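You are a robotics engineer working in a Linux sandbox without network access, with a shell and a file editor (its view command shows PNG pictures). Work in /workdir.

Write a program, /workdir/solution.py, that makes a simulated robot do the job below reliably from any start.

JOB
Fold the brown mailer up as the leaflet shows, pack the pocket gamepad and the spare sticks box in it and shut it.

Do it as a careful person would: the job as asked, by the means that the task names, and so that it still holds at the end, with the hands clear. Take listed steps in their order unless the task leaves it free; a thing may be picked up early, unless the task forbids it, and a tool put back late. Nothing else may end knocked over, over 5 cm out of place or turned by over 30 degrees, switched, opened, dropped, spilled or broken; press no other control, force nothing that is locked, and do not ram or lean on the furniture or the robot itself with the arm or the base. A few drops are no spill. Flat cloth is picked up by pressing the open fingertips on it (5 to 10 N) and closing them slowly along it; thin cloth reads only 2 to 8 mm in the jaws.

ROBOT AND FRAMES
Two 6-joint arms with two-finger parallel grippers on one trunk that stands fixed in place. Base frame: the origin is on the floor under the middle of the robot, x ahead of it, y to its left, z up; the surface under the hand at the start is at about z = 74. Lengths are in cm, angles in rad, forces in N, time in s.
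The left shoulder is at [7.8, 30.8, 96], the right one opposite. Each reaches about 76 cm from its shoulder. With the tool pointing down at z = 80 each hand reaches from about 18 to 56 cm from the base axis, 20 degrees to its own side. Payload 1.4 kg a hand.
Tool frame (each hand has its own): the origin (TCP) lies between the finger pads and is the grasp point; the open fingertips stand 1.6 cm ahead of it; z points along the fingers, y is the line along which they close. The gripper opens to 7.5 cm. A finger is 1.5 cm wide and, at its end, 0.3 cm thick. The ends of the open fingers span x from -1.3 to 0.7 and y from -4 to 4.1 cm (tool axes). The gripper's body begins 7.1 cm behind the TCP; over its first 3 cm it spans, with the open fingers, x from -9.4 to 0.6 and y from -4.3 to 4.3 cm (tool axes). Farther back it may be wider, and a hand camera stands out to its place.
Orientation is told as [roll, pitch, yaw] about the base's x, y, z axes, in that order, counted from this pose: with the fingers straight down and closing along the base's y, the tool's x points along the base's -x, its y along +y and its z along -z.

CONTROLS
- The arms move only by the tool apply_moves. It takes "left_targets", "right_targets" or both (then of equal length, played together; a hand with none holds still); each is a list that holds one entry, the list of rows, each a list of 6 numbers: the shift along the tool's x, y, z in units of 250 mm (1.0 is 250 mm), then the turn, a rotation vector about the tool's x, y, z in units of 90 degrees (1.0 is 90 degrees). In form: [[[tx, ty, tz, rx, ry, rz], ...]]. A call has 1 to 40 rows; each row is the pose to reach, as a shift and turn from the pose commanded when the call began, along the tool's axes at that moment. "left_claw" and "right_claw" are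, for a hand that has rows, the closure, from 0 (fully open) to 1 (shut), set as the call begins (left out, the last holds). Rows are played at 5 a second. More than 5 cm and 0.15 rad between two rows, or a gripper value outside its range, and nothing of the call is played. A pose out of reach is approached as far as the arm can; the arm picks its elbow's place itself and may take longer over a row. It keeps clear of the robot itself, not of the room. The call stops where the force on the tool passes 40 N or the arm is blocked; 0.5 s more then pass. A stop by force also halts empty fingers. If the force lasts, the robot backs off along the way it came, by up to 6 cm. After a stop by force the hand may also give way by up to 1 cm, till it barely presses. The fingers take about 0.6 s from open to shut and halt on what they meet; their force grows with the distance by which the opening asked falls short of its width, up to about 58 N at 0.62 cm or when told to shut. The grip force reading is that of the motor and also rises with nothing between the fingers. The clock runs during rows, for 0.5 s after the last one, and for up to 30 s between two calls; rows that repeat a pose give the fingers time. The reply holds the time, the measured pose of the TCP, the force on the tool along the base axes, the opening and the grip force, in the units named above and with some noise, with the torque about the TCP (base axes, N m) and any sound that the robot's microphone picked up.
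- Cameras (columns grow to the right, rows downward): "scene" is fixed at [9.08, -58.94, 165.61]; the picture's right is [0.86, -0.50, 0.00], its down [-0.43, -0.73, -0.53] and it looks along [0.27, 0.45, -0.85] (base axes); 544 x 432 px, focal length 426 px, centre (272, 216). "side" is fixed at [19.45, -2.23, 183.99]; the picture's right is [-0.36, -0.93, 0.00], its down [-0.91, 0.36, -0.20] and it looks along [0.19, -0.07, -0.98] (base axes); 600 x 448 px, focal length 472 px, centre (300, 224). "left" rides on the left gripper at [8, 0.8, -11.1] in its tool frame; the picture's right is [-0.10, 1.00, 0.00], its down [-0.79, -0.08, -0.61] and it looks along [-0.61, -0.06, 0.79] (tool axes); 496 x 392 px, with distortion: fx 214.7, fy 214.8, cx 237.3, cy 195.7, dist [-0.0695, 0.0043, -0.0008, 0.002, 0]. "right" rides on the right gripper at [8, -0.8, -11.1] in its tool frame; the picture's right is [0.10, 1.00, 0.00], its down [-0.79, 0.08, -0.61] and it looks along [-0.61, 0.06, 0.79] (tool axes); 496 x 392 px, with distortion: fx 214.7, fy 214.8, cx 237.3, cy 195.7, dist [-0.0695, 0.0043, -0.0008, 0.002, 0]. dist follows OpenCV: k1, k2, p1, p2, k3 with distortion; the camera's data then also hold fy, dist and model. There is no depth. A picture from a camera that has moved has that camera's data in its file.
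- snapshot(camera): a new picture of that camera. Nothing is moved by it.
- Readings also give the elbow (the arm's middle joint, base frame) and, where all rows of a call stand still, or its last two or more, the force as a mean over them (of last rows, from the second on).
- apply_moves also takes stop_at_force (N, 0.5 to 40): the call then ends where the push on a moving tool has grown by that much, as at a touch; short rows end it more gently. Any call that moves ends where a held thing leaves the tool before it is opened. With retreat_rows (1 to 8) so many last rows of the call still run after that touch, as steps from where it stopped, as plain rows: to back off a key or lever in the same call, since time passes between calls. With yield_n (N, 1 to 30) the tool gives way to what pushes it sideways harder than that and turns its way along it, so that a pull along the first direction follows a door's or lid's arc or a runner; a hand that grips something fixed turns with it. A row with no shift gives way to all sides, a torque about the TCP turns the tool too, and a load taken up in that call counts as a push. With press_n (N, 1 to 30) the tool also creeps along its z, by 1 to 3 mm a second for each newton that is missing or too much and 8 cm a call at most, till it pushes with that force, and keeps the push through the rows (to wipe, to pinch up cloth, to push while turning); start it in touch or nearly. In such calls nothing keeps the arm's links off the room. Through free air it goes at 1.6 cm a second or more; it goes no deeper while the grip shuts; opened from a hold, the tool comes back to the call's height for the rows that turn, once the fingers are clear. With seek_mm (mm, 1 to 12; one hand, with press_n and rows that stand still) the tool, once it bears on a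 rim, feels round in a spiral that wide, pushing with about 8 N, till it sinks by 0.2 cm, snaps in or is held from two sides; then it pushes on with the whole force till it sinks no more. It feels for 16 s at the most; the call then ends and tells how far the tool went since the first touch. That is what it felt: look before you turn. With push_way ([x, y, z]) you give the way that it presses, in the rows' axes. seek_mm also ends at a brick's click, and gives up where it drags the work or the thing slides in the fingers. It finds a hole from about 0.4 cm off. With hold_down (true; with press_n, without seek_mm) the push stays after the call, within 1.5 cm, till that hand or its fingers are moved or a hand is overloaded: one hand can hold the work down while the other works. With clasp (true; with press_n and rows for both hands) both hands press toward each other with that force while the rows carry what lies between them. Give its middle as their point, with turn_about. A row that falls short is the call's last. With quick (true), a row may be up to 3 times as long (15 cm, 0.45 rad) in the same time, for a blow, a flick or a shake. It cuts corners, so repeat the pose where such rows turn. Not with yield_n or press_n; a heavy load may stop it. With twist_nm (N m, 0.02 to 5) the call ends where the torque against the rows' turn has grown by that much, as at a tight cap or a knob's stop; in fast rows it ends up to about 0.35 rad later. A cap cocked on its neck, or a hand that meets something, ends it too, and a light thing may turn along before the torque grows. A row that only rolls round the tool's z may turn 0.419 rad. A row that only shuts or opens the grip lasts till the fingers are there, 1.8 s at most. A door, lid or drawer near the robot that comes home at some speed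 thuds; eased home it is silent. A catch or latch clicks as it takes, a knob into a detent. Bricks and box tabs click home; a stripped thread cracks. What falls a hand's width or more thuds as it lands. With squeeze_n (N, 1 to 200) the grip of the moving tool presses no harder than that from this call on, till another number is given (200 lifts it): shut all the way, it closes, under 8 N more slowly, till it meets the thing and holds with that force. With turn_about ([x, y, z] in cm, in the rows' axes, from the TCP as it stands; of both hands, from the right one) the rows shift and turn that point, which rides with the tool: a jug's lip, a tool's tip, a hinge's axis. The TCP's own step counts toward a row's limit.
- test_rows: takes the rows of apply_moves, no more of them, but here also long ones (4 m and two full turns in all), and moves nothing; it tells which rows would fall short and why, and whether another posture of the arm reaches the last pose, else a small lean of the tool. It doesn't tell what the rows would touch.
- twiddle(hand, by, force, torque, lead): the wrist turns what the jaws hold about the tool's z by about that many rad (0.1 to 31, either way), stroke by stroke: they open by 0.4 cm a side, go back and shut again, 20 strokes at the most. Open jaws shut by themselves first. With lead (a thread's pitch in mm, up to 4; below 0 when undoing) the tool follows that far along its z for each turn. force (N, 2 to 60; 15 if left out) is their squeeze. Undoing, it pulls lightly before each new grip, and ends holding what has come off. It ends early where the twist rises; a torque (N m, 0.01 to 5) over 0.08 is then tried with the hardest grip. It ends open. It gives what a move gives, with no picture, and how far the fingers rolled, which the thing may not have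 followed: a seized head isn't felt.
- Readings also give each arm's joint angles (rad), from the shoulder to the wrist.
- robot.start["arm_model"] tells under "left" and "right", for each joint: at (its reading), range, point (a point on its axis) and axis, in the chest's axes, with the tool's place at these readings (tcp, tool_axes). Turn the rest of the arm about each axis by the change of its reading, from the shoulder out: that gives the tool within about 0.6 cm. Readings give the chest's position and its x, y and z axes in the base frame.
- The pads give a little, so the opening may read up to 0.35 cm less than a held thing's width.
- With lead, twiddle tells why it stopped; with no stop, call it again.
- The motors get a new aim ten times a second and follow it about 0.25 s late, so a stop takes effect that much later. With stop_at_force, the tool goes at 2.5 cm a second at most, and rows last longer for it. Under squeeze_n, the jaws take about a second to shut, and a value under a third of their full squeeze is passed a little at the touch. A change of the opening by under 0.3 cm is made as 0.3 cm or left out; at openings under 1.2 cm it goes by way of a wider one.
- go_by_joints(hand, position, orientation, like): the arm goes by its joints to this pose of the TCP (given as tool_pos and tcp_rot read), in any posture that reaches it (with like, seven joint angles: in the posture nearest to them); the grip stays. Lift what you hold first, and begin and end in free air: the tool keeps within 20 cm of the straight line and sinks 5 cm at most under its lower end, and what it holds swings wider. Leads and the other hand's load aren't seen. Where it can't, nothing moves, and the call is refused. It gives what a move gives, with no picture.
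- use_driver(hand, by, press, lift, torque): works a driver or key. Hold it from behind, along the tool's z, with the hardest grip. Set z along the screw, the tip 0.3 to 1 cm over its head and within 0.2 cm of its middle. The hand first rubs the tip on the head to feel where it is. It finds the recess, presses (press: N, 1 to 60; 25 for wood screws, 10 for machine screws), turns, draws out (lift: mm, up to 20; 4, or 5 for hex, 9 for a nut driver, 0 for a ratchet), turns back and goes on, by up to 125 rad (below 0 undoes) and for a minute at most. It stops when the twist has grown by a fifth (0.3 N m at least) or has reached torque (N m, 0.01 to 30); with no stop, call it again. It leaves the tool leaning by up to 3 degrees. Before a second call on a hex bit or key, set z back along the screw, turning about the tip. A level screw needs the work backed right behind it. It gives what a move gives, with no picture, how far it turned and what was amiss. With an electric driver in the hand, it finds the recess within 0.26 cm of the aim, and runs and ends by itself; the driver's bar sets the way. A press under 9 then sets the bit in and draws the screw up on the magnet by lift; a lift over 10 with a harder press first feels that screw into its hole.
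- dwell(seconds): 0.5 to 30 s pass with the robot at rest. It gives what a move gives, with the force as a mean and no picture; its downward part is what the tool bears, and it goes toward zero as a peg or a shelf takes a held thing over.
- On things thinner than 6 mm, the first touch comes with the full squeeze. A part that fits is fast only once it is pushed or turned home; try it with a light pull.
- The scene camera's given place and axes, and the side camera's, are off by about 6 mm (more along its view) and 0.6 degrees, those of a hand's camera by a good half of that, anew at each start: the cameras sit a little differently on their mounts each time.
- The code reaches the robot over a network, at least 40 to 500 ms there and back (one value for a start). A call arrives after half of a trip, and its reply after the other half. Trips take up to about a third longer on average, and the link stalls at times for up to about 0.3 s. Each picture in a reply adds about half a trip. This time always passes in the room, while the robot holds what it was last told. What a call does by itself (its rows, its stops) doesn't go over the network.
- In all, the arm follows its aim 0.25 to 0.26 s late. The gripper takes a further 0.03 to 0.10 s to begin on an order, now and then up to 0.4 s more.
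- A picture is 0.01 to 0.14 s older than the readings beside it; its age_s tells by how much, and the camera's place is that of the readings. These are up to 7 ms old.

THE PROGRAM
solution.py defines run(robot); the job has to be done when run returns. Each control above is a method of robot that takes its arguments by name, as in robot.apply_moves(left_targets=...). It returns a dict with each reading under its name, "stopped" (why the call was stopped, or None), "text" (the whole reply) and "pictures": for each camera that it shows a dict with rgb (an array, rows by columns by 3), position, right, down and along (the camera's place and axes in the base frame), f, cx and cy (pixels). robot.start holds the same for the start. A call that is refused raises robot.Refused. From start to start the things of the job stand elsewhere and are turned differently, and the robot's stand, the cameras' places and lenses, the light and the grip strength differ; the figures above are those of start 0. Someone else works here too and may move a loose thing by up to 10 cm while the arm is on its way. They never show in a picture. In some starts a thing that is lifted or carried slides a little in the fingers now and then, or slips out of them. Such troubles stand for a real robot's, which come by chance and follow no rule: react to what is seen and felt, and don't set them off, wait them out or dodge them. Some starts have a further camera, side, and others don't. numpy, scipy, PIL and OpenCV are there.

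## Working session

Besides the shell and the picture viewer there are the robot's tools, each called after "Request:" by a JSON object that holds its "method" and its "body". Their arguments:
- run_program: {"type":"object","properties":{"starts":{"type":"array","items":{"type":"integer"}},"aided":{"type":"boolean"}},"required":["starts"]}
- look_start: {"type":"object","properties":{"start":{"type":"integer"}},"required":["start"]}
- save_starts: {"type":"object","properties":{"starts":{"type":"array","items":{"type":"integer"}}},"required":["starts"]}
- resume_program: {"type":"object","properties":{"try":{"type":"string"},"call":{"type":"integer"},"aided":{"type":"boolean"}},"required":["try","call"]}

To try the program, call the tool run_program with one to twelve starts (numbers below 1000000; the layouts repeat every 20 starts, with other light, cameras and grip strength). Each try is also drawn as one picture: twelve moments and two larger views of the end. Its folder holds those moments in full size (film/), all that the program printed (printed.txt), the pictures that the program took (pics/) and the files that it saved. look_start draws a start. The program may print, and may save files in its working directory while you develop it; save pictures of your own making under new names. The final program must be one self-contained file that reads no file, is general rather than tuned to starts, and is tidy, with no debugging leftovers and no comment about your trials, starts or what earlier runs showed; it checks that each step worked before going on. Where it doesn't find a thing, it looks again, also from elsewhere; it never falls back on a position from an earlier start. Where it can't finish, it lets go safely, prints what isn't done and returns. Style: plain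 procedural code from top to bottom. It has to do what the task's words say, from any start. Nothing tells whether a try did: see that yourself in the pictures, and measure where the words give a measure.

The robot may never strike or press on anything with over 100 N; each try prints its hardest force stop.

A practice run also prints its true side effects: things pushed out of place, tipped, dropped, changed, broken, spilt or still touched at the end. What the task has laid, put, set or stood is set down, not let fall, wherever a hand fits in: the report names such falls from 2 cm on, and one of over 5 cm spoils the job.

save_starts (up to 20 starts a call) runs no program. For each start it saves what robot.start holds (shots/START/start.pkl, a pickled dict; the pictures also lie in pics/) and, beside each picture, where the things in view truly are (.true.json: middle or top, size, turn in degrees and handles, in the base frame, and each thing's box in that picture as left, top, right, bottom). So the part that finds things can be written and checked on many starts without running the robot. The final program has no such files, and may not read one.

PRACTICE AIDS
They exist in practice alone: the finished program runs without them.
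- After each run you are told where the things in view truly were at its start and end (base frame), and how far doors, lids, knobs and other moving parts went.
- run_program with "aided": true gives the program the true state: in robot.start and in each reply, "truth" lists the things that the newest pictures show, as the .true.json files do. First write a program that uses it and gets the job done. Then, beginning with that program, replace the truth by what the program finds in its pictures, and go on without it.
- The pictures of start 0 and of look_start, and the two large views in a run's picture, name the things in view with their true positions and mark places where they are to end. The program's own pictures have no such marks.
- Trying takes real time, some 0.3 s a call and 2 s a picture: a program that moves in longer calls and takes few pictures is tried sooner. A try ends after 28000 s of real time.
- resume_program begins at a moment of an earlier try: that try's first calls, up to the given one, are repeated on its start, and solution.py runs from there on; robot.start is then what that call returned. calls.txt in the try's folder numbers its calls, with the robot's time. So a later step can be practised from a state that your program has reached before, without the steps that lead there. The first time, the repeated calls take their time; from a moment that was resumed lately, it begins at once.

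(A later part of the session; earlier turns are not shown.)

```bash
cd /workdir; sed -n 265,480p src/job.py
```

```text
def fallen(name):
    """How a thing lies that has fallen on the mailer or on end beside it, judged with a look from the front; else None."""
    lie = find_at_mailer(name, S["views"])
    if lie is not None or at_mouth(name, S["views"])[0] > 12:
        hand = HANDS[int(lie is not None and lie[1] < 0)]
        travel({hand: spot((-4, 6, 13), 0, (-15, 0), side=SIDE[hand])}, {hand: 0})
        lie = find_at_mailer(name, S["views"] + photos([hand]))
        travel({hand: beside(hand)})
    return lie if lie is not None and lie[2] > 2.4 else None


def put_in(name, floor):
    """Set a thing down lengthwise in the middle of the mailer, at this height. The hand leans away from the upright lid."""
    hand, level = take(name, fallen(name))
    lean = np.clip(level, -8, 22)
    high = 8.9 + np.max(THINGS[name]["outline"]) * abs(dirs(level - lean)[1])
    at = lambda *tip: spot(tip, -90, (-13, lean), step=3, side=SIDE[hand])
    move({hand: [shifted(S["goal"][hand], 2.5, 0, 2.5), *way_to(hand, S["goal"][hand])[::-1], at(-2, 25, high), at(-0.4, 0.7, high)]}, again=0)
    trim(hand)
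    set_down(hand, at(1.2, 0.7, floor + 1.0))


def packed(name):
    """Whether the last pictures show a thing in the mailer, and all of it below the rim."""
    seen, sticking_out = at_mouth(name, S["views"])
    return seen > 12 and sticking_out < 3


def slide(force=7.0):
    """Press a finger on each side of the mailer and draw it to its place. A hand that falls short draws a little harder."""
    def on(hand, frame, push=(0, 0, 0)):
        w = spot((1.0, 12.5, 0.3), step=1.5, side=SIDE[hand], frame=frame)
        w[3:9] = np.r_[-60 * SIDE[hand], 0, 8 * SIDE[hand], push]
        return w

    def way(hand, frame):
        step = (on(hand, frame + 0.1 * course) - on(hand, frame))[:2]
        return step / max(np.linalg.norm(step), 0.04)

    def tips():
        return np.array([carry(where(h), TIP)[:2] for h in HANDS])

    travel({h: shifted(on(h, S["box"]), 7) for h in HANDS}, {h: 1 for h in HANDS})
    press_on({h: on(h, S["box"], (0, 0, -force)) for h in HANDS})
    first, start, target = tips(), S["box"], S["place"]
    pull = dict.fromkeys(HANDS, 0.43 * force)
    for _ in range(6):
        course = target - S["box"]
        frames = np.linspace(S["box"], target, 5)
        move({h: [on(h, f, np.r_[pull[h] * way(h, f), -force]) for f in frames] for h in HANDS}, rest=1)
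        turn = np.degrees(np.angle(complex(*(tips()[0] - tips()[1])) / complex(*(first[0] - first[1]))))
        S["box"] = np.r_[tips().mean(0) + rot("z", turn)[:2, :2] @ (start[:2] - first.mean(0)), start[2] + turn]
        if np.all(np.abs(S["box"] - target) < [0.5, 0.9, 1.8]):
            break
        for h in HANDS:
            short = (on(h, target) - on(h, S["box"]))[:2] @ way(h, target)
            pull[h] = min(pull[h] + np.clip(0.35 * short, -0.6, 0.45), 0.75 * force)
    move({h: [shifted(settled(h), 0, (0, 0, -force))] for h in HANDS})
    lift_off(HANDS)


def crack(hand, edge, out, top):
    """Stand one finger on the card and catch a flap's edge with the other, then tip the hand by top degrees, and the flap
    with it. edge is a place on the flap's edge, and out is 1 or -1 as that edge looks along x."""
    foot = np.array(edge) - (7.05 * out, 0)

    def astride(tilt, width=7.45, inward=0.0, share=1.0):
        c, s = dirs(tilt)
        part = (1 - share) * width
        return spot((foot[0] + part * c * out, foot[1], 0.22 - part * s), -90, (out * tilt, 0), (-inward * out, 0, -21),
                    finger=out * (part - width / 2), side=SIDE[hand])

    def tips():
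        T = inv(flat_pose(*S["box"])) @ where(hand)
        return sorted(carry(T, [TIP + [0, s * opening(hand) / 2, 0] for s in (1, -1)]) * [1, SIDE[hand], 1], key=lambda p: p[0] * out)

    tilt = 1.6
    travel({hand: shifted(astride(tilt, share=0.85), 7)}, {hand: 0})
    press_on({hand: astride(tilt, share=0.85)})
    for _ in range(3):
        inner, outer = tips()
        high = outer[2] - inner[2] + 0.26
        if abs(high) < 0.06:
            break
        tilt += 10 * high
        move({hand: [astride(tilt, share=0.85)]})
    move({hand: [astride(tilt, 7.1, 1.5, 0.85)]}, {hand: 1}, rest=3, squeeze_n=8)
    width = opening(hand)
    if width > 6.2:
        foot[0] = tips()[0][0] - S["trim"][hand][0]
        angles = np.r_[-1:3, 3.5, 5, 7, 9:top + 1:3]
        move({hand: [astride(tilt + 1.5, width, 2, 0.7)] * 2 + [astride(tilt, width, 6, 0.9)] + [astride(-a, width, 6) for a in angles]},
             {hand: 1}, squeeze_n=10)
    let_go(hand)


def behind_flap(angle, length, depth, along=0.0, torque=0.0):
    """For a fingertip that pushes a flap up from behind, depth below its edge: its way out from the crease and its height,
    and the same two parts of its push. along is the push toward the crease that keeps the edge on the finger."""
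    c, s = dirs(angle)
    if angle <= 90:
        out, up = length * c + 0.45, length * s + 0.15 - depth
    else:
        out, up = (length - depth) * c + 0.35 * s, (length - depth) * s + 0.15 - 0.15 * c
    across = torque / (length - depth * (angle > 70))
    return out, max(up, 0.35), -along * c - across * s, -along * s + across * c


def raise_back(hand, top, seconds):
    """Get a finger behind a wing of the lid and swing the back wall up to this angle, while the other hand holds the floor down."""
    def at(angle, along=0.0, torque=0.0, clear=0.0, step=2.5):
        out, up, push_out, push_up = behind_flap(angle, 16.4, 1.9, along, torque)
        far = np.clip(np.linalg.norm(spot((5.66 + out, 9.75, 0), side=SIDE[hand])[:2] - (6, 30 * SIDE[hand])) - 45, 0, 12)
        lean = np.interp(angle, [10, 100], [3, 8]) - far * np.interp(angle, [15, 38], [0, 2]), 3 + 2 * far
        return spot((5.66 + out + clear, 9.75, up), np.interp(angle, [10, 100, 170], [80, 65, 50]), lean, (push_out, 0, push_up), step,
                    side=SIDE[hand])

    def pushing(angle, torque=20, step=2.5):
        return at(angle, np.interp(angle, [20, 45, 60, 90], [3.5, 2.2, 1.5, 0]), torque, step=step)

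    holder, start, rest = other(hand), S["angles"]["back"] - 0.5, 0.6 * top - 12
    hold = (spot((0, 10.7, 0.3), 70, (4, 25), (0, 0, -15), side=SIDE[holder]) if top < 120 else
            spot((0, 18, 0.3), -90, (0, 38), (0, 0, -18), side=SIDE[holder]))
    travel({holder: shifted(hold, 9), hand: spot((4, 20, 17), 75, side=SIDE[hand])}, {holder: 1, hand: 1})
    press_on({holder: hold})
    move({hand: [shifted(at(start, clear=1.3), 5.5), shifted(at(start, clear=1.3), 3, step=0.9)]})
    trim(hand)
    move({hand: [at(start, clear=1.3, step=1.0), at(start, step=0.6)]})
    move({hand: [pushing(start, 0), pushing(start + 5, step=0.6), pushing(start + 12, step=1.2)]})
    move({hand: [pushing(a) for a in np.linspace(start + 12, top, int((top - start) / 9))[1:]]})
    S["reply"] = S["robot"].dwell(seconds=seconds)
    easing = [at(a, 0, 20 * (a - rest) / (top - rest)) for a in np.linspace(top, rest, 8)[1:]]
    move({hand: easing + [at(rest, clear=1.0), shifted(at(rest, clear=1.0), 5)]})
    lift_off([holder])


def raise_front(hand):
    """Get a finger behind the front wall and bend it far over, while the other hand holds the floor down."""
    def at(angle, along=0.0, torque=0.0, clear=0.0, step=2.0):
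        out, up, push_out, push_up = behind_flap(angle, 6.3, 1.8, along, torque)
        return spot((-5.86 - out - clear, 2.6, up + 0.3), -90, (0, 32), (-push_out, 0, push_up), step, side=SIDE[hand])

    holder, start = other(hand), S["angles"]["front"] - 1
    clear = {h: spot((x, 15, 10), -90, (0, 30), side=SIDE[h]) for h, x in ((holder, 0), (hand, -8))}
    travel(clear, {holder: 1, hand: 1})
    press_on({holder: spot((2.5, 4, 0.3), -90, (-3, 38), (0, 0, -16), side=SIDE[holder])})
    move({hand: [shifted(at(start, clear=1.0), 6), shifted(at(start, clear=1.0), 1.5)]})
    trim(hand)
    move({hand: [at(start, clear=1.0, step=0.7), at(start, step=0.5)]})
    course = [(22, 3.5, 6, 0.5), (35, 3, 12, 0.7), (50, 1.8, 18, 0.8), *[(a, 0, 19, 1.2) for a in (70, 90, 110, 125)], (142, 0, 24, 1.2)]
    move({hand: [at(start, 3.5 * (start < 45))] + [at(a, along, torque, step=step) for a, along, torque, step in course if a > start]})
    move({hand: [at(152, 0, 48, step=1.2)]}, rest=15)
    move({hand: [at(145, 0, 22), at(125, 0, 11), at(105, 0, 4), at(88), at(80, clear=1.0), shifted(at(80, clear=1.0), 6)]})
    lift_off([holder], 9)
    travel(clear)


def on_lid(hand, lift=0.0, force=0.0, tilt=0.0):
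    """A waypoint for holding the edge of the lid, which leans back by tilt."""
    R = rot("y", tilt)
    yaw, lean = turn_and_lean(R @ attitude(-90, (-1, 55 + 5 * lift)))
    return spot(R @ (0, 7.8 + lift, 11.5 + 1.5 * lift) + (5.5, 0, 0), yaw, lean, R @ (0, 0, -force), 1.0, side=SIDE[hand])


def release():
    """The hand that holds the mailer lets go."""
    hand, S["holder"] = S["holder"], None
    if hand:
        move({hand: [shifted(settled(hand), 0, 0)]})
        let_go(hand, *{"lid": (10, 7.5), "front": (7, 2.2)}[S["held_by"]])
        travel({hand: beside(hand, S["goal"][hand])})


def take_hold(hand, part):
    """Pinch the edge of the lid or of the front wall, bear down on it, and look where that leaves the mailer."""
    if S["holder"]:
        release()
        look()
    if part == "lid":
        tilt = np.clip(90 - S["angles"]["back"] - S["angles"]["lid"] / 2, 0, 12)
        grip, width, way_in = on_lid(hand, tilt=tilt), 7.5, 10
        bearing = [on_lid(hand, 0, 5, tilt), shifted(on_lid(hand, 0, 5), step=0.5)]
    else:
        grip, width, way_in = spot((-5.7, 5.3, 5.1), -90, (-3, 53), side=SIDE[hand]), 3.5, 7
        bearing = [shifted(grip, 0, (0, 0, -8))]
    travel({hand: backed(grip, way_in)}, {hand: claw(width)})
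    move({hand: [shifted(grip, step=2.0)]})
    trim(hand)
    move({hand: [grip]}, {hand: claw(2.0)})
    move({hand: [grip]}, {hand: 1}, rest=3, squeeze_n=200)
    if not 0.08 < opening(hand) < 0.5:
        raise Failed("the hand hasn't got the card")
    move({hand: bearing})
    S["angles"]["back"] = 90
    S.update(holder=hand, held_by=part)
    look()


def strayed(limits):
    return S["place"] is not None and np.any(abs(S["box"] - S["place"]) > limits)


def hold(hand, part):
    """Keep the mailer in place with this hand, by the edge of its upright lid or of its front wall. By the lid it is also
    drawn back to its place."""
    if (S["holder"], S["held_by"]) != (hand, part):
        take_hold(hand, part)
    if part == "lid" and strayed([0.8, 1.6, 3.2]):
        move({hand: [on_lid(hand), on_lid(hand, 0.5)]})
        S["box"] = S["place"]
        move({hand: [on_lid(hand, 0.5), on_lid(hand), on_lid(hand, 0, 5)]})
        look()


def draw_back():
```

```bash
cd /workdir; cat src/arm.py src/model.py
```

```text
"""Fold the brown mailer up, pack the pocket gamepad and the spare sticks box in it and shut it.

The parts, from top to bottom: moving the arms, the shape of the mailer, seeing with the hand cameras, the single steps, and
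the job. Lengths are in cm, forces in N, and angles in degrees, but for those of the joints.
"""
import contextlib
import re
import numpy as np
import cv2
from scipy.spatial.transform import Rotation

HANDS = ("left", "right")
SIDE = {"left": 1, "right": -1}
DOWN = np.diag([-1.0, 1.0, -1.0])  # the tool's axes with the fingers straight down
TIP = np.array([0.0, 0.0, 1.6])  # the point between the fingertips, in the tool's frame
JOINTS = [0, 1, 3, 4, 5, 6]  # the readings of the joints that move
STIFFNESS = np.array([60.0, 62, 60, 10, 10, 9])  # of their motors, in N m per rad
TABLE = 74.0
S = {}  # all that is known about the robot and the work; see begin


class Failed(Exception):
    """A step went wrong, and may be tried again."""


class GiveUp(Exception):
    """The job can't be finished."""


# ---- Moving the arms ----

def expm(v):
    return cv2.Rodrigues(np.asarray(v, float))[0]


def rotvec(R):
    return Rotation.from_matrix(R).as_rotvec()


def rot(axis, deg):
    return expm(np.eye(3)["xyz".index(axis)] * np.radians(deg))


def pose(p=(0, 0, 0), R=np.eye(3)):
    T = np.eye(4)
    T[:3, :3] = R
    T[:3, 3] = p
    return T


def inv(T):
    return pose(-T[:3, :3].T @ T[:3, 3], T[:3, :3].T)


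def carry(T, pts):
    return np.asarray(pts, float) @ T[:3, :3].T + T[:3, 3]


def square(R):
    """The rotation nearest to a matrix."""
    u, _, vt = np.linalg.svd(R)
    return u @ vt


def fk(hand, q):
    """Tool pose, joint points and joint axes of the ideal arm."""
    m = S["arm"][hand]
    T = pose(S["chest"])
    pts, axes = [], []
    for k in range(6):
        p, a = m["point"][k], m["axis"][k]
        pts.append(T[:3, :3] @ p + T[:3, 3])
        axes.append(T[:3, :3] @ a)
        R = expm(a * (q[k] - m["at"][k]))
        T = T @ pose(p - R @ p, R)
    return T @ m["tool"], np.array(pts), np.array(axes)


def ik(hand, goal, q0=None, spare=0.0):
    """Joint angles of the ideal arm for a tool pose, and how far they miss it. spare is kept from each joint's ends. Where
    the pose can't be had, the fingertips get there and the hand leans otherwise, which up to 17 degrees is no miss."""
    low, high = S["arm"][hand]["range"].T + np.radians(spare) * np.array([[1], [-1]])
    if q0 is None:
        w = carry(goal, [-4.4, 0, -16.6]) - S["chest"] - S["arm"][hand]["point"][0]
        q0 = [-SIDE[hand] * np.arctan2(w[1], w[0]), 0.6, 1.7, 0.5, 1.57, 0.0]
    q = np.clip(q0, low, high)
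    for _ in range(60):
        T, pts, axes = fk(hand, q)
        tip = carry(T, TIP)
        e = np.r_[carry(goal, TIP) - tip, 4 * rotvec(goal[:3, :3] @ T[:3, :3].T)]
        J = np.vstack([np.cross(axes, tip - pts).T, 4 * axes.T])
        for _ in range(2):
            d = np.linalg.solve(J.T @ J + 0.3 * np.eye(6), J.T @ e)
            J[:, ((q <= low) & (d < 0)) | ((q >= high) & (d > 0))] = 0
        if np.abs(d).max() < 1e-4:
            break
        q = np.clip(q + d * min(1, 0.4 / np.abs(d).max()), low, high)
    return q, np.linalg.norm(e[:3]) + 3 * max(0, np.linalg.norm(e[3:]) - 1.2)


def weight_torques(hand, q):
    """What the arm's own weight puts on each joint, in N m."""
    T, p, a = fk(hand, q)
    places = np.array([p[0], (p[1] + p[2]) / 2, (p[2] + p[3]) / 2, (p[3] + p[4]) / 2, carry(T, [-4.4, 0, -15]), carry(T, [-3.5, 0, -9])])
    kg = np.array([0, 1.4, 1.0, 0.45, 0.4, 0.65])
    levers = np.array([kg[j:] @ (places[j:] - p[j]) for j in range(6)]) / 100
    return np.sum(a * np.cross(levers, [0, 0, -9.81]), 1)


# An arm's errors: joint offsets, sag per N m, backlash (all in degrees), shift and turn of its foot, turn of its camera.
ERROR_MEAN = np.r_[np.zeros(6), 0, 0.05, 0.08, 0.5, 0.6, 0.1, 0.17, 0.06, 0.03, 0.01, 0.05, 0.02, 0, 0, 0, 0, -0.8, np.zeros(7)]
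ERROR_SPREAD = np.r_[0.5, 0.6, 0.7, 3, 3, 3, 0.01, 0.05, 0.08, 0.12, 0.25, 0.1, [0.04] * 6, [2.0] * 3, [0.4] * 3, [0.4] * 3, [0.05] * 3]


def joint_errors(hand, q, lean, p):
    return np.radians(p[:6] + p[6:12] * weight_torques(hand, q) + p[12:18] * lean)


def foot_error(p):
    at = np.array([30.0, 0, 75])
    R = expm(np.radians(p[21:24]))
    return pose(at + p[18:21] - R @ at, R)


def true_pose(hand, q, lean=0.0, p=None):
    """Where the tool truly is at these joint readings; lean is the side of the backlash that each joint is on."""
    p = S["errors"][hand] if p is None else p
    return foot_error(p) @ fk(hand, q + joint_errors(hand, q, lean, p))[0]


def joints_for(hand, T, q0=None):
    """The joint readings at which the tool truly is at T."""
    p = S["errors"][hand]
    q, miss = ik(hand, inv(foot_error(p)) @ T, q0, np.array([3, 3, 22, 11, 7, 7]))
    return q - joint_errors(hand, q, 0.0, p), miss


def joints(hand):
    return np.array(S["reply"][hand + "_joint angles"])[JOINTS]


def leaning(hand):
    """The side of its backlash that each joint is on, from -1 to 1."""
    return np.clip((joints(hand) - S["told"][hand]) / np.radians(0.2), -1, 1)


def where(hand):
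    """The tool's true pose now. What bends the motors beyond their friction also bends the links."""
    q = joints(hand)
    bent = q - S["told"][hand]
    load = STIFFNESS * (bent - np.clip(bent, -S["drag"][hand], S["drag"][hand]))
    return true_pose(hand, q + np.radians(S["errors"][hand][6:12]) * load, leaning(hand))


def begin(robot):
    r = robot.start
    S.update(
        robot=robot, reply=r, chest=np.array(r["chest position"]),
        arm={}, errors={}, drag={},  # for each hand: the ideal arm, its errors, and how far friction holds each joint back
        goal={}, trim={}, adrift=set(),  # its last waypoint, the shift added to it, and whether it was stopped on its way
        aim={}, way={}, told={},  # the joint angles for that waypoint, the way they last turned, and what they were told
        mount={}, tint=dict.fromkeys(HANDS, (-0.42, 125.0)),  # its camera's pose on the tool, and how that shows the blue mat
        box=np.zeros(3), place=None, angles=dict.fromkeys(PANELS, 0.0),  # the mailer's (x, y, yaw), where it belongs, its creases
        holder=None, held_by=None, taken=None,  # the hand that holds the mailer, the part that it holds, and what is being carried
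        clicks=0, loaded=False)
    for h in HANDS:
        m = r["arm_model"][h]
        axes = np.array(m["axis"])[JOINTS]
        S["arm"][h] = dict(at=np.array(m["at"])[JOINTS], point=np.array(m["point"])[JOINTS], range=np.array(m["range"])[JOINTS],
                           axis=axes / np.linalg.norm(axes, axis=1)[:, None], tool=pose(m["tcp"], square(np.array(m["tool_axes"]).T)))
        S["errors"][h] = ERROR_MEAN.copy()
        S["drag"][h] = np.radians([0.22, 0.85, 0.55, 0.55, 0.42, 0.36])
        start_from_here(h)


def spot(tip, yaw=0, lean=(0, 0), push=(0, 0, 0), step=2.5, finger=0, side=1, frame=None):
    """A waypoint: the place of the fingertips, the hand's turn and its lean toward x and y (degrees), the force that it is to
    push with, and the cm a row on the way there. With finger, the place is that of a point so far along the tool's y. It is
    given in a frame (x, y, yaw) on the table, by default the mailer's; side -1 mirrors it."""
    x, y, turn = S["box"] if frame is None else frame
    w = np.r_[tip, yaw, lean, push, step, finger] * [1, side, 1, side, 1, side, 1, side, 1, 1, side]
    for k in (0, 4, 6):
        w[k:k + 2] = rot("z", turn)[:2, :2] @ w[k:k + 2]
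    return w + np.r_[x, y, TABLE, turn, np.zeros(7)]


def attitude(yaw, lean):
    return expm(np.radians([-lean[1], lean[0], 0])) @ rot("z", yaw) @ DOWN


def tool(w):
    """The tool's pose at a waypoint."""
    R = attitude(w[3], w[4:6])
    return pose(w[:3] - R @ (TIP + [0, w[10], 0]), R)


def turn_and_lean(R):
    tilt = np.cross([0, 0, 1], -R[:, 2])
    tilt *= np.arccos(np.clip(-R[2, 2], -1, 1)) / (np.linalg.norm(tilt) + 1e-9)
    return np.degrees(rotvec(expm(-tilt) @ R @ DOWN)[2]), np.degrees([tilt[1], -tilt[0]])


def start_from_here(hand):
    """After a stop the robot counts its rows from about where the hand is; only a jump makes that place exactly known again."""
    S["adrift"].add(hand)
    S["told"][hand] = S["aim"][hand] = joints(hand)
    S["way"][hand] = np.zeros(6)
    S["trim"][hand] = np.zeros(3)
    T = where(hand)
    yaw, lean = turn_and_lean(T[:3, :3])
    S["goal"][hand] = np.r_[carry(T, TIP), yaw, lean, 0, 0, 0, 2.5, 0]


def jump(hand, w):
    """Go through free air to a waypoint, by the joints."""
    q, miss = joints_for(hand, tool(w))
    if miss > 0.3:
        raise Failed("the %s hand can't reach %s" % (hand, w[:3].round()))
    N = fk(hand, q)[0]
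    S["reply"] = S["robot"].go_by_joints(
        hand=hand, position=N[:3, 3].tolist(), like=np.insert(q, 2, 0).tolist(),
        orientation=Rotation.from_matrix(N[:3, :3] @ DOWN).as_euler("xyz").tolist())
    S["adrift"].discard(hand)
    S["told"][hand] = S["aim"][hand] = q
    S["way"][hand] = np.zeros(6)
    S["trim"][hand] = np.zeros(3)
    S["goal"][hand] = w


def send(rows, claws, **options):
    """Play rows of joint angles, the same number for each hand. Tells why, if they were cut short."""
    rows = {h: [S["told"][h]] + list(qs) for h, qs in rows.items()}
    total = 0
    while total < len(next(iter(rows.values()))) - 1:
        steps = [inv(fk(h, qs[total])[0]) @ fk(h, qs[total + 1])[0] for h, qs in rows.items()]
        swing = max(np.abs(qs[total + 1] - qs[total]).max() for qs in rows.values())
        if swing > 0.2 or any(np.linalg.norm(D[:3, 3]) > 4.9 or np.linalg.norm(rotvec(D[:3, :3])) > 0.147 for D in steps):
            for qs in rows.values():
                qs.insert(total + 1, (qs[total] + qs[total + 1]) / 2)
        else:
            total += 1
    for first in range(0, total, 40):
        args = dict(options)
        for h, qs in rows.items():
            back = inv(fk(h, qs[first])[0])
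            steps = [back @ fk(h, q)[0] for q in qs[first + 1:first + 41]]
            args[h + "_targets"] = [[np.r_[D[:3, 3] / 25, rotvec(D[:3, :3]) / (np.pi / 2)].tolist() for D in steps]]
            if h in claws and first == 0:
                args[h + "_claw"] = float(claws[h])
        S["reply"] = S["robot"].apply_moves(**args)
        S["clicks"] += S["reply"]["text"].count("click")
        if S["reply"]["stopped"]:
            for h in HANDS:
                start_from_here(h)
            return S["reply"]["stopped"]
        short = re.search(r"out of reach.*?row (\d+).*", S["reply"]["text"])
        for h, qs in rows.items():
            k = first + int(short[1]) if short else min(first + 40, total)
            S["told"][h] = (qs[k - 1] + qs[k]) / 2 if short else qs[k]
        if short:
            return short[0]


def move(paths, claws={}, rest=0, again=2, **options):
    """Take each hand through its list of waypoints. The joints are soft, so each is told more than it should do: by what
    the push will bend it, and by its friction. Card that slides off a finger stops a move, which then goes on again."""
    count = max(len(p) for p in paths.values())
    ways = {h: [S["goal"][h]] + list(p) + [p[-1]] * (count - len(p)) for h, p in paths.items()}
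    rows = {h: [] for h in paths}
    aims, senses = dict(S["aim"]), dict(S["way"])
    for i in range(count):
        parts = 1
        for w in ways.values():
            d = w[i + 1] - w[i]
            parts = max(parts, np.linalg.norm(d[:3]) / w[i + 1][9], np.linalg.norm(d[3:6]) / 7.5, np.linalg.norm(d[6:9]) / 4)
        for h, w in ways.items():
            for t in np.linspace(0, 1, int(np.ceil(parts - 0.05)) + 1)[1:]:
                goal = w[i] + t * (w[i + 1] - w[i])
                q, miss = joints_for(h, pose(S["trim"][h]) @ tool(goal), aims[h])
                if miss > 2:
                    raise Failed("the %s hand can't reach %s" % (h, goal[:3].round()))
                T, points, axes = fk(h, q)
                torques = np.cross(axes, carry(T, TIP + [0, goal[10], 0]) - points) @ goal[6:9] / 100
                q = q + torques * (1 / STIFFNESS + np.radians(S["errors"][h][6:12]))
                aims[h], senses[h] = q, np.clip(senses[h] + (q - aims[h]) / np.radians(0.08), -1, 1)
                q = q + senses[h] * (S["drag"][h] + np.radians(S["errors"][h][12:18]))
                rows[h].append(np.clip(q, *(S["arm"][h]["range"].T + [[0.01], [-0.01]])))
    goals = {**S["goal"], **{h: w[-1] for h, w in ways.items()}}
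    S.update(aim=aims, way=senses, goal=dict(goals))
    why = send({h: qs + [qs[-1]] * rest for h, qs in rows.items()}, claws, **options)
    if why and again and "left the tool" in why:
        move({h: [w] for h, w in goals.items()}, claws, rest, again - 1, **options)
    elif why:
        raise Failed(why)


def tip_at(hand):
    """Where the point between the fingertips truly is, in the mailer's frame."""
    return carry(inv(flat_pose(*S["box"])) @ where(hand), TIP + [0, S["goal"][hand][10], 0])


def flat_pose(x, y, yaw):
    return pose([x, y, TABLE], rot("z", yaw))


def off_goal(hand):
    """How far the fingertips truly are from their waypoint."""
    return carry(where(hand), TIP + [0, S["goal"][hand][10], 0]) - S["goal"][hand][:3]


def trim(hand, axes=(1, 1, 1)):
    """Make up, from now on, for what the free hand falls short of its goal."""
    S["trim"][hand] = np.clip(S["trim"][hand] - off_goal(hand) * axes, -0.8, 0.8)


def claw(width):
    return float(np.clip(1 - width / 7.5, 0, 1))


def opening(hand):
    return S["reply"][hand + "_opening"]


def dirs(deg):
    return np.cos(np.radians(deg)), np.sin(np.radians(deg))


# ---- The mailer and the things ----

# The mailer's own frame: origin under the middle of its floor, x toward the lid, y to the left, z up.
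CARD = 0.3


def prism(outline, low, high):
    return np.array([(x, y, z) for x, y in outline for z in (low, high)])


def make_panels():
    """name: (parent, a point on the crease, the way out from the crease, outline in the flat blank). The floor and the back
    wall both turn about their crease on the table, as the blank may rest on either."""
    P = {"floor": ("table", (5.66, 0), (-1, 0), [(-5.66, -9.82), (5.66, -9.82), (5.66, 9.82), (-5.66, 9.82)])}
    for n, parent, e in (("front", "floor", -1), ("back", "table", 1)):
        P[n] = (parent, (5.66 * e, 0), (e, 0), [(5.66 * e, -9.5), (11.95 * e, -9.5), (11.95 * e, 9.5), (5.66 * e, 9.5)])
    P["lid"] = ("back", (11.95, 0), (1, 0), [(11.95, -8.67), (22.95, -8.67), (22.95, 8.67), (11.95, 8.67)])
    half = [(22.95, 8.2), (26.5, 8.2), (27.55, 7.92), (28.32, 7.15), (28.6, 6.1)]
    P["tuck"] = ("lid", (22.95, 0), (1, 0), half + [(x, -y) for x, y in half[::-1]])
    for n, s in (("L", 1), ("R", -1)):
        for wall, e in (("front", -1), ("back", 1)):
            ear = [(6.0, 9.5), (6.0, 14.3), (6.4, 14.7), (10.1, 14.7), (11.5, 12.3), (11.7, 9.5)]
            P[wall + n] = (wall, (0, 9.5 * s), (0, s), [(x * e, y * s) for x, y in ear])
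        for kind, parent, y0, y1, x0, x1 in (("outer", "floor", 9.82, 16.13, 5.8, 5.8), ("top", "outer" + n, 16.13, 16.8, 5.4, 5.35),
                                             ("inner", "top" + n, 16.8, 22.9, 5.35, 5.05)):
            P[kind + n] = (parent, (0, y0 * s), (0, s), [(-x0, y0 * s), (-x1, y1 * s), (x1, y1 * s), (x0, y0 * s)])
        wing = [(12.25, 8.67), (12.45, 9.6), (12.9, 10.6), (14.3, 12.25), (16.9, 14.1), (20.3, 14.1), (22.2, 8.67)]
        P["wing" + n] = ("lid", (0, 8.67 * s), (0, s), [(x, y * s) for x, y in wing])
    return P


PANELS = make_panels()
BLANK = [p[3] for p in PANELS.values()]
SLABS = {n: prism(p[3], 0, CARD) for n, p in PANELS.items()}


def frames(angles):
    """Where each panel of the flat blank goes with the creases at these angles (degrees)."""
    F = {"table": np.eye(4)}
    for n, (parent, at, out, _) in PANELS.items():
        R = expm(np.array([out[1], -out[0], 0.0]) * np.radians(angles.get(n, 0.0)))
        p = np.array([at[0], at[1], CARD / 2])
        F[n] = F[parent] @ pose(p - R @ p, R)
    return F


def make_edges(gap=0.6):
    """Points along the flat blank's cut edges, each with the way out of the card there."""
    rows = []
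    for n, (_, _, _, outline) in PANELS.items():
        pts = np.array(outline, float)
        lines = [(a, b, pts.mean(0), 1) for a, b in zip(pts[:-1], pts[1:])]
        if n == "floor":
            lines = [(np.array([1.9 * e, y * s]), np.array([4.05 * e, y * s]), np.array([3 * e, 9.17 * s]), -1)
                     for e in (1, -1) for s in (1, -1) for y in (8.93,)]
        elif n in ("back", "lid") or n[:3] == "top":
            lines = []
        elif n == "front":
            arc = [np.array([-11.95 + 1.1 * np.cos(a), 1.1 * np.sin(a)]) for a in np.radians([-75, -37, 0, 37, 75])]
            lines = [(np.array([-11.95, 1.3 * s]), np.array([-11.95, 9.4 * s]), pts.mean(0), 1) for s in (1, -1)]
            lines += [(a, b, np.array([-11.95, 0]), -1) for a, b in zip(arc[:-1], arc[1:])]
        elif n[:5] == "outer":
            lines = [lines[0], lines[2]]
        elif n[:5] == "inner":
            y = pts[1, 1]
            lines = [lines[0], lines[2]] + [(np.array([a, y]), np.array([b, y]), pts.mean(0), 1) for a, b in ((-5, -4.2), (-1.7, 1.7), (4.2, 5))]
        for a, b, middle, sign in lines:
            count = max(1, int(round(np.linalg.norm(b - a) / gap)))
            out = np.array([b[1] - a[1], a[0] - b[0]]) / np.linalg.norm(b - a)
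            out *= sign * np.sign(out @ (a - middle))
            rows += [[*(a + (b - a) * (i + 0.5) / count), *out] for i in range(count)]
    return np.array(rows)


EDGES = make_edges()
ROUND = [(3.5 + 2.5 * np.cos(a), 2.5 * np.sin(a)) for a in np.radians(range(-90, 91, 30))]
THINGS = {"gamepad": dict(outline=ROUND + [(-x, -y) for x, y in ROUND], width=5.0, height=1.7),
          "sticks box": dict(outline=[(3.5, 2.25), (-3.5, 2.25), (-3.5, -2.25), (3.5, -2.25)], width=4.5, height=2.0)}
LOAD = prism([(x, y) for x in (-2.5, 4.5) for y in (-7, 7)], 1.0, 4.3)  # where they lie in the mailer


def lengthwise(yaw, slope):
    """The axes of a thing whose length points this way and rises at this slope."""
    return rot("z", yaw) @ rot("y", -slope)


def corners(name, lie):
    """The corners of a thing; lie is its middle (x, y, z), its yaw and its slope."""
    half = THINGS[name]["height"] / 2
    return carry(pose(lie[:3], lengthwise(*lie[3:])), prism(THINGS[name]["outline"], -half, half))
```

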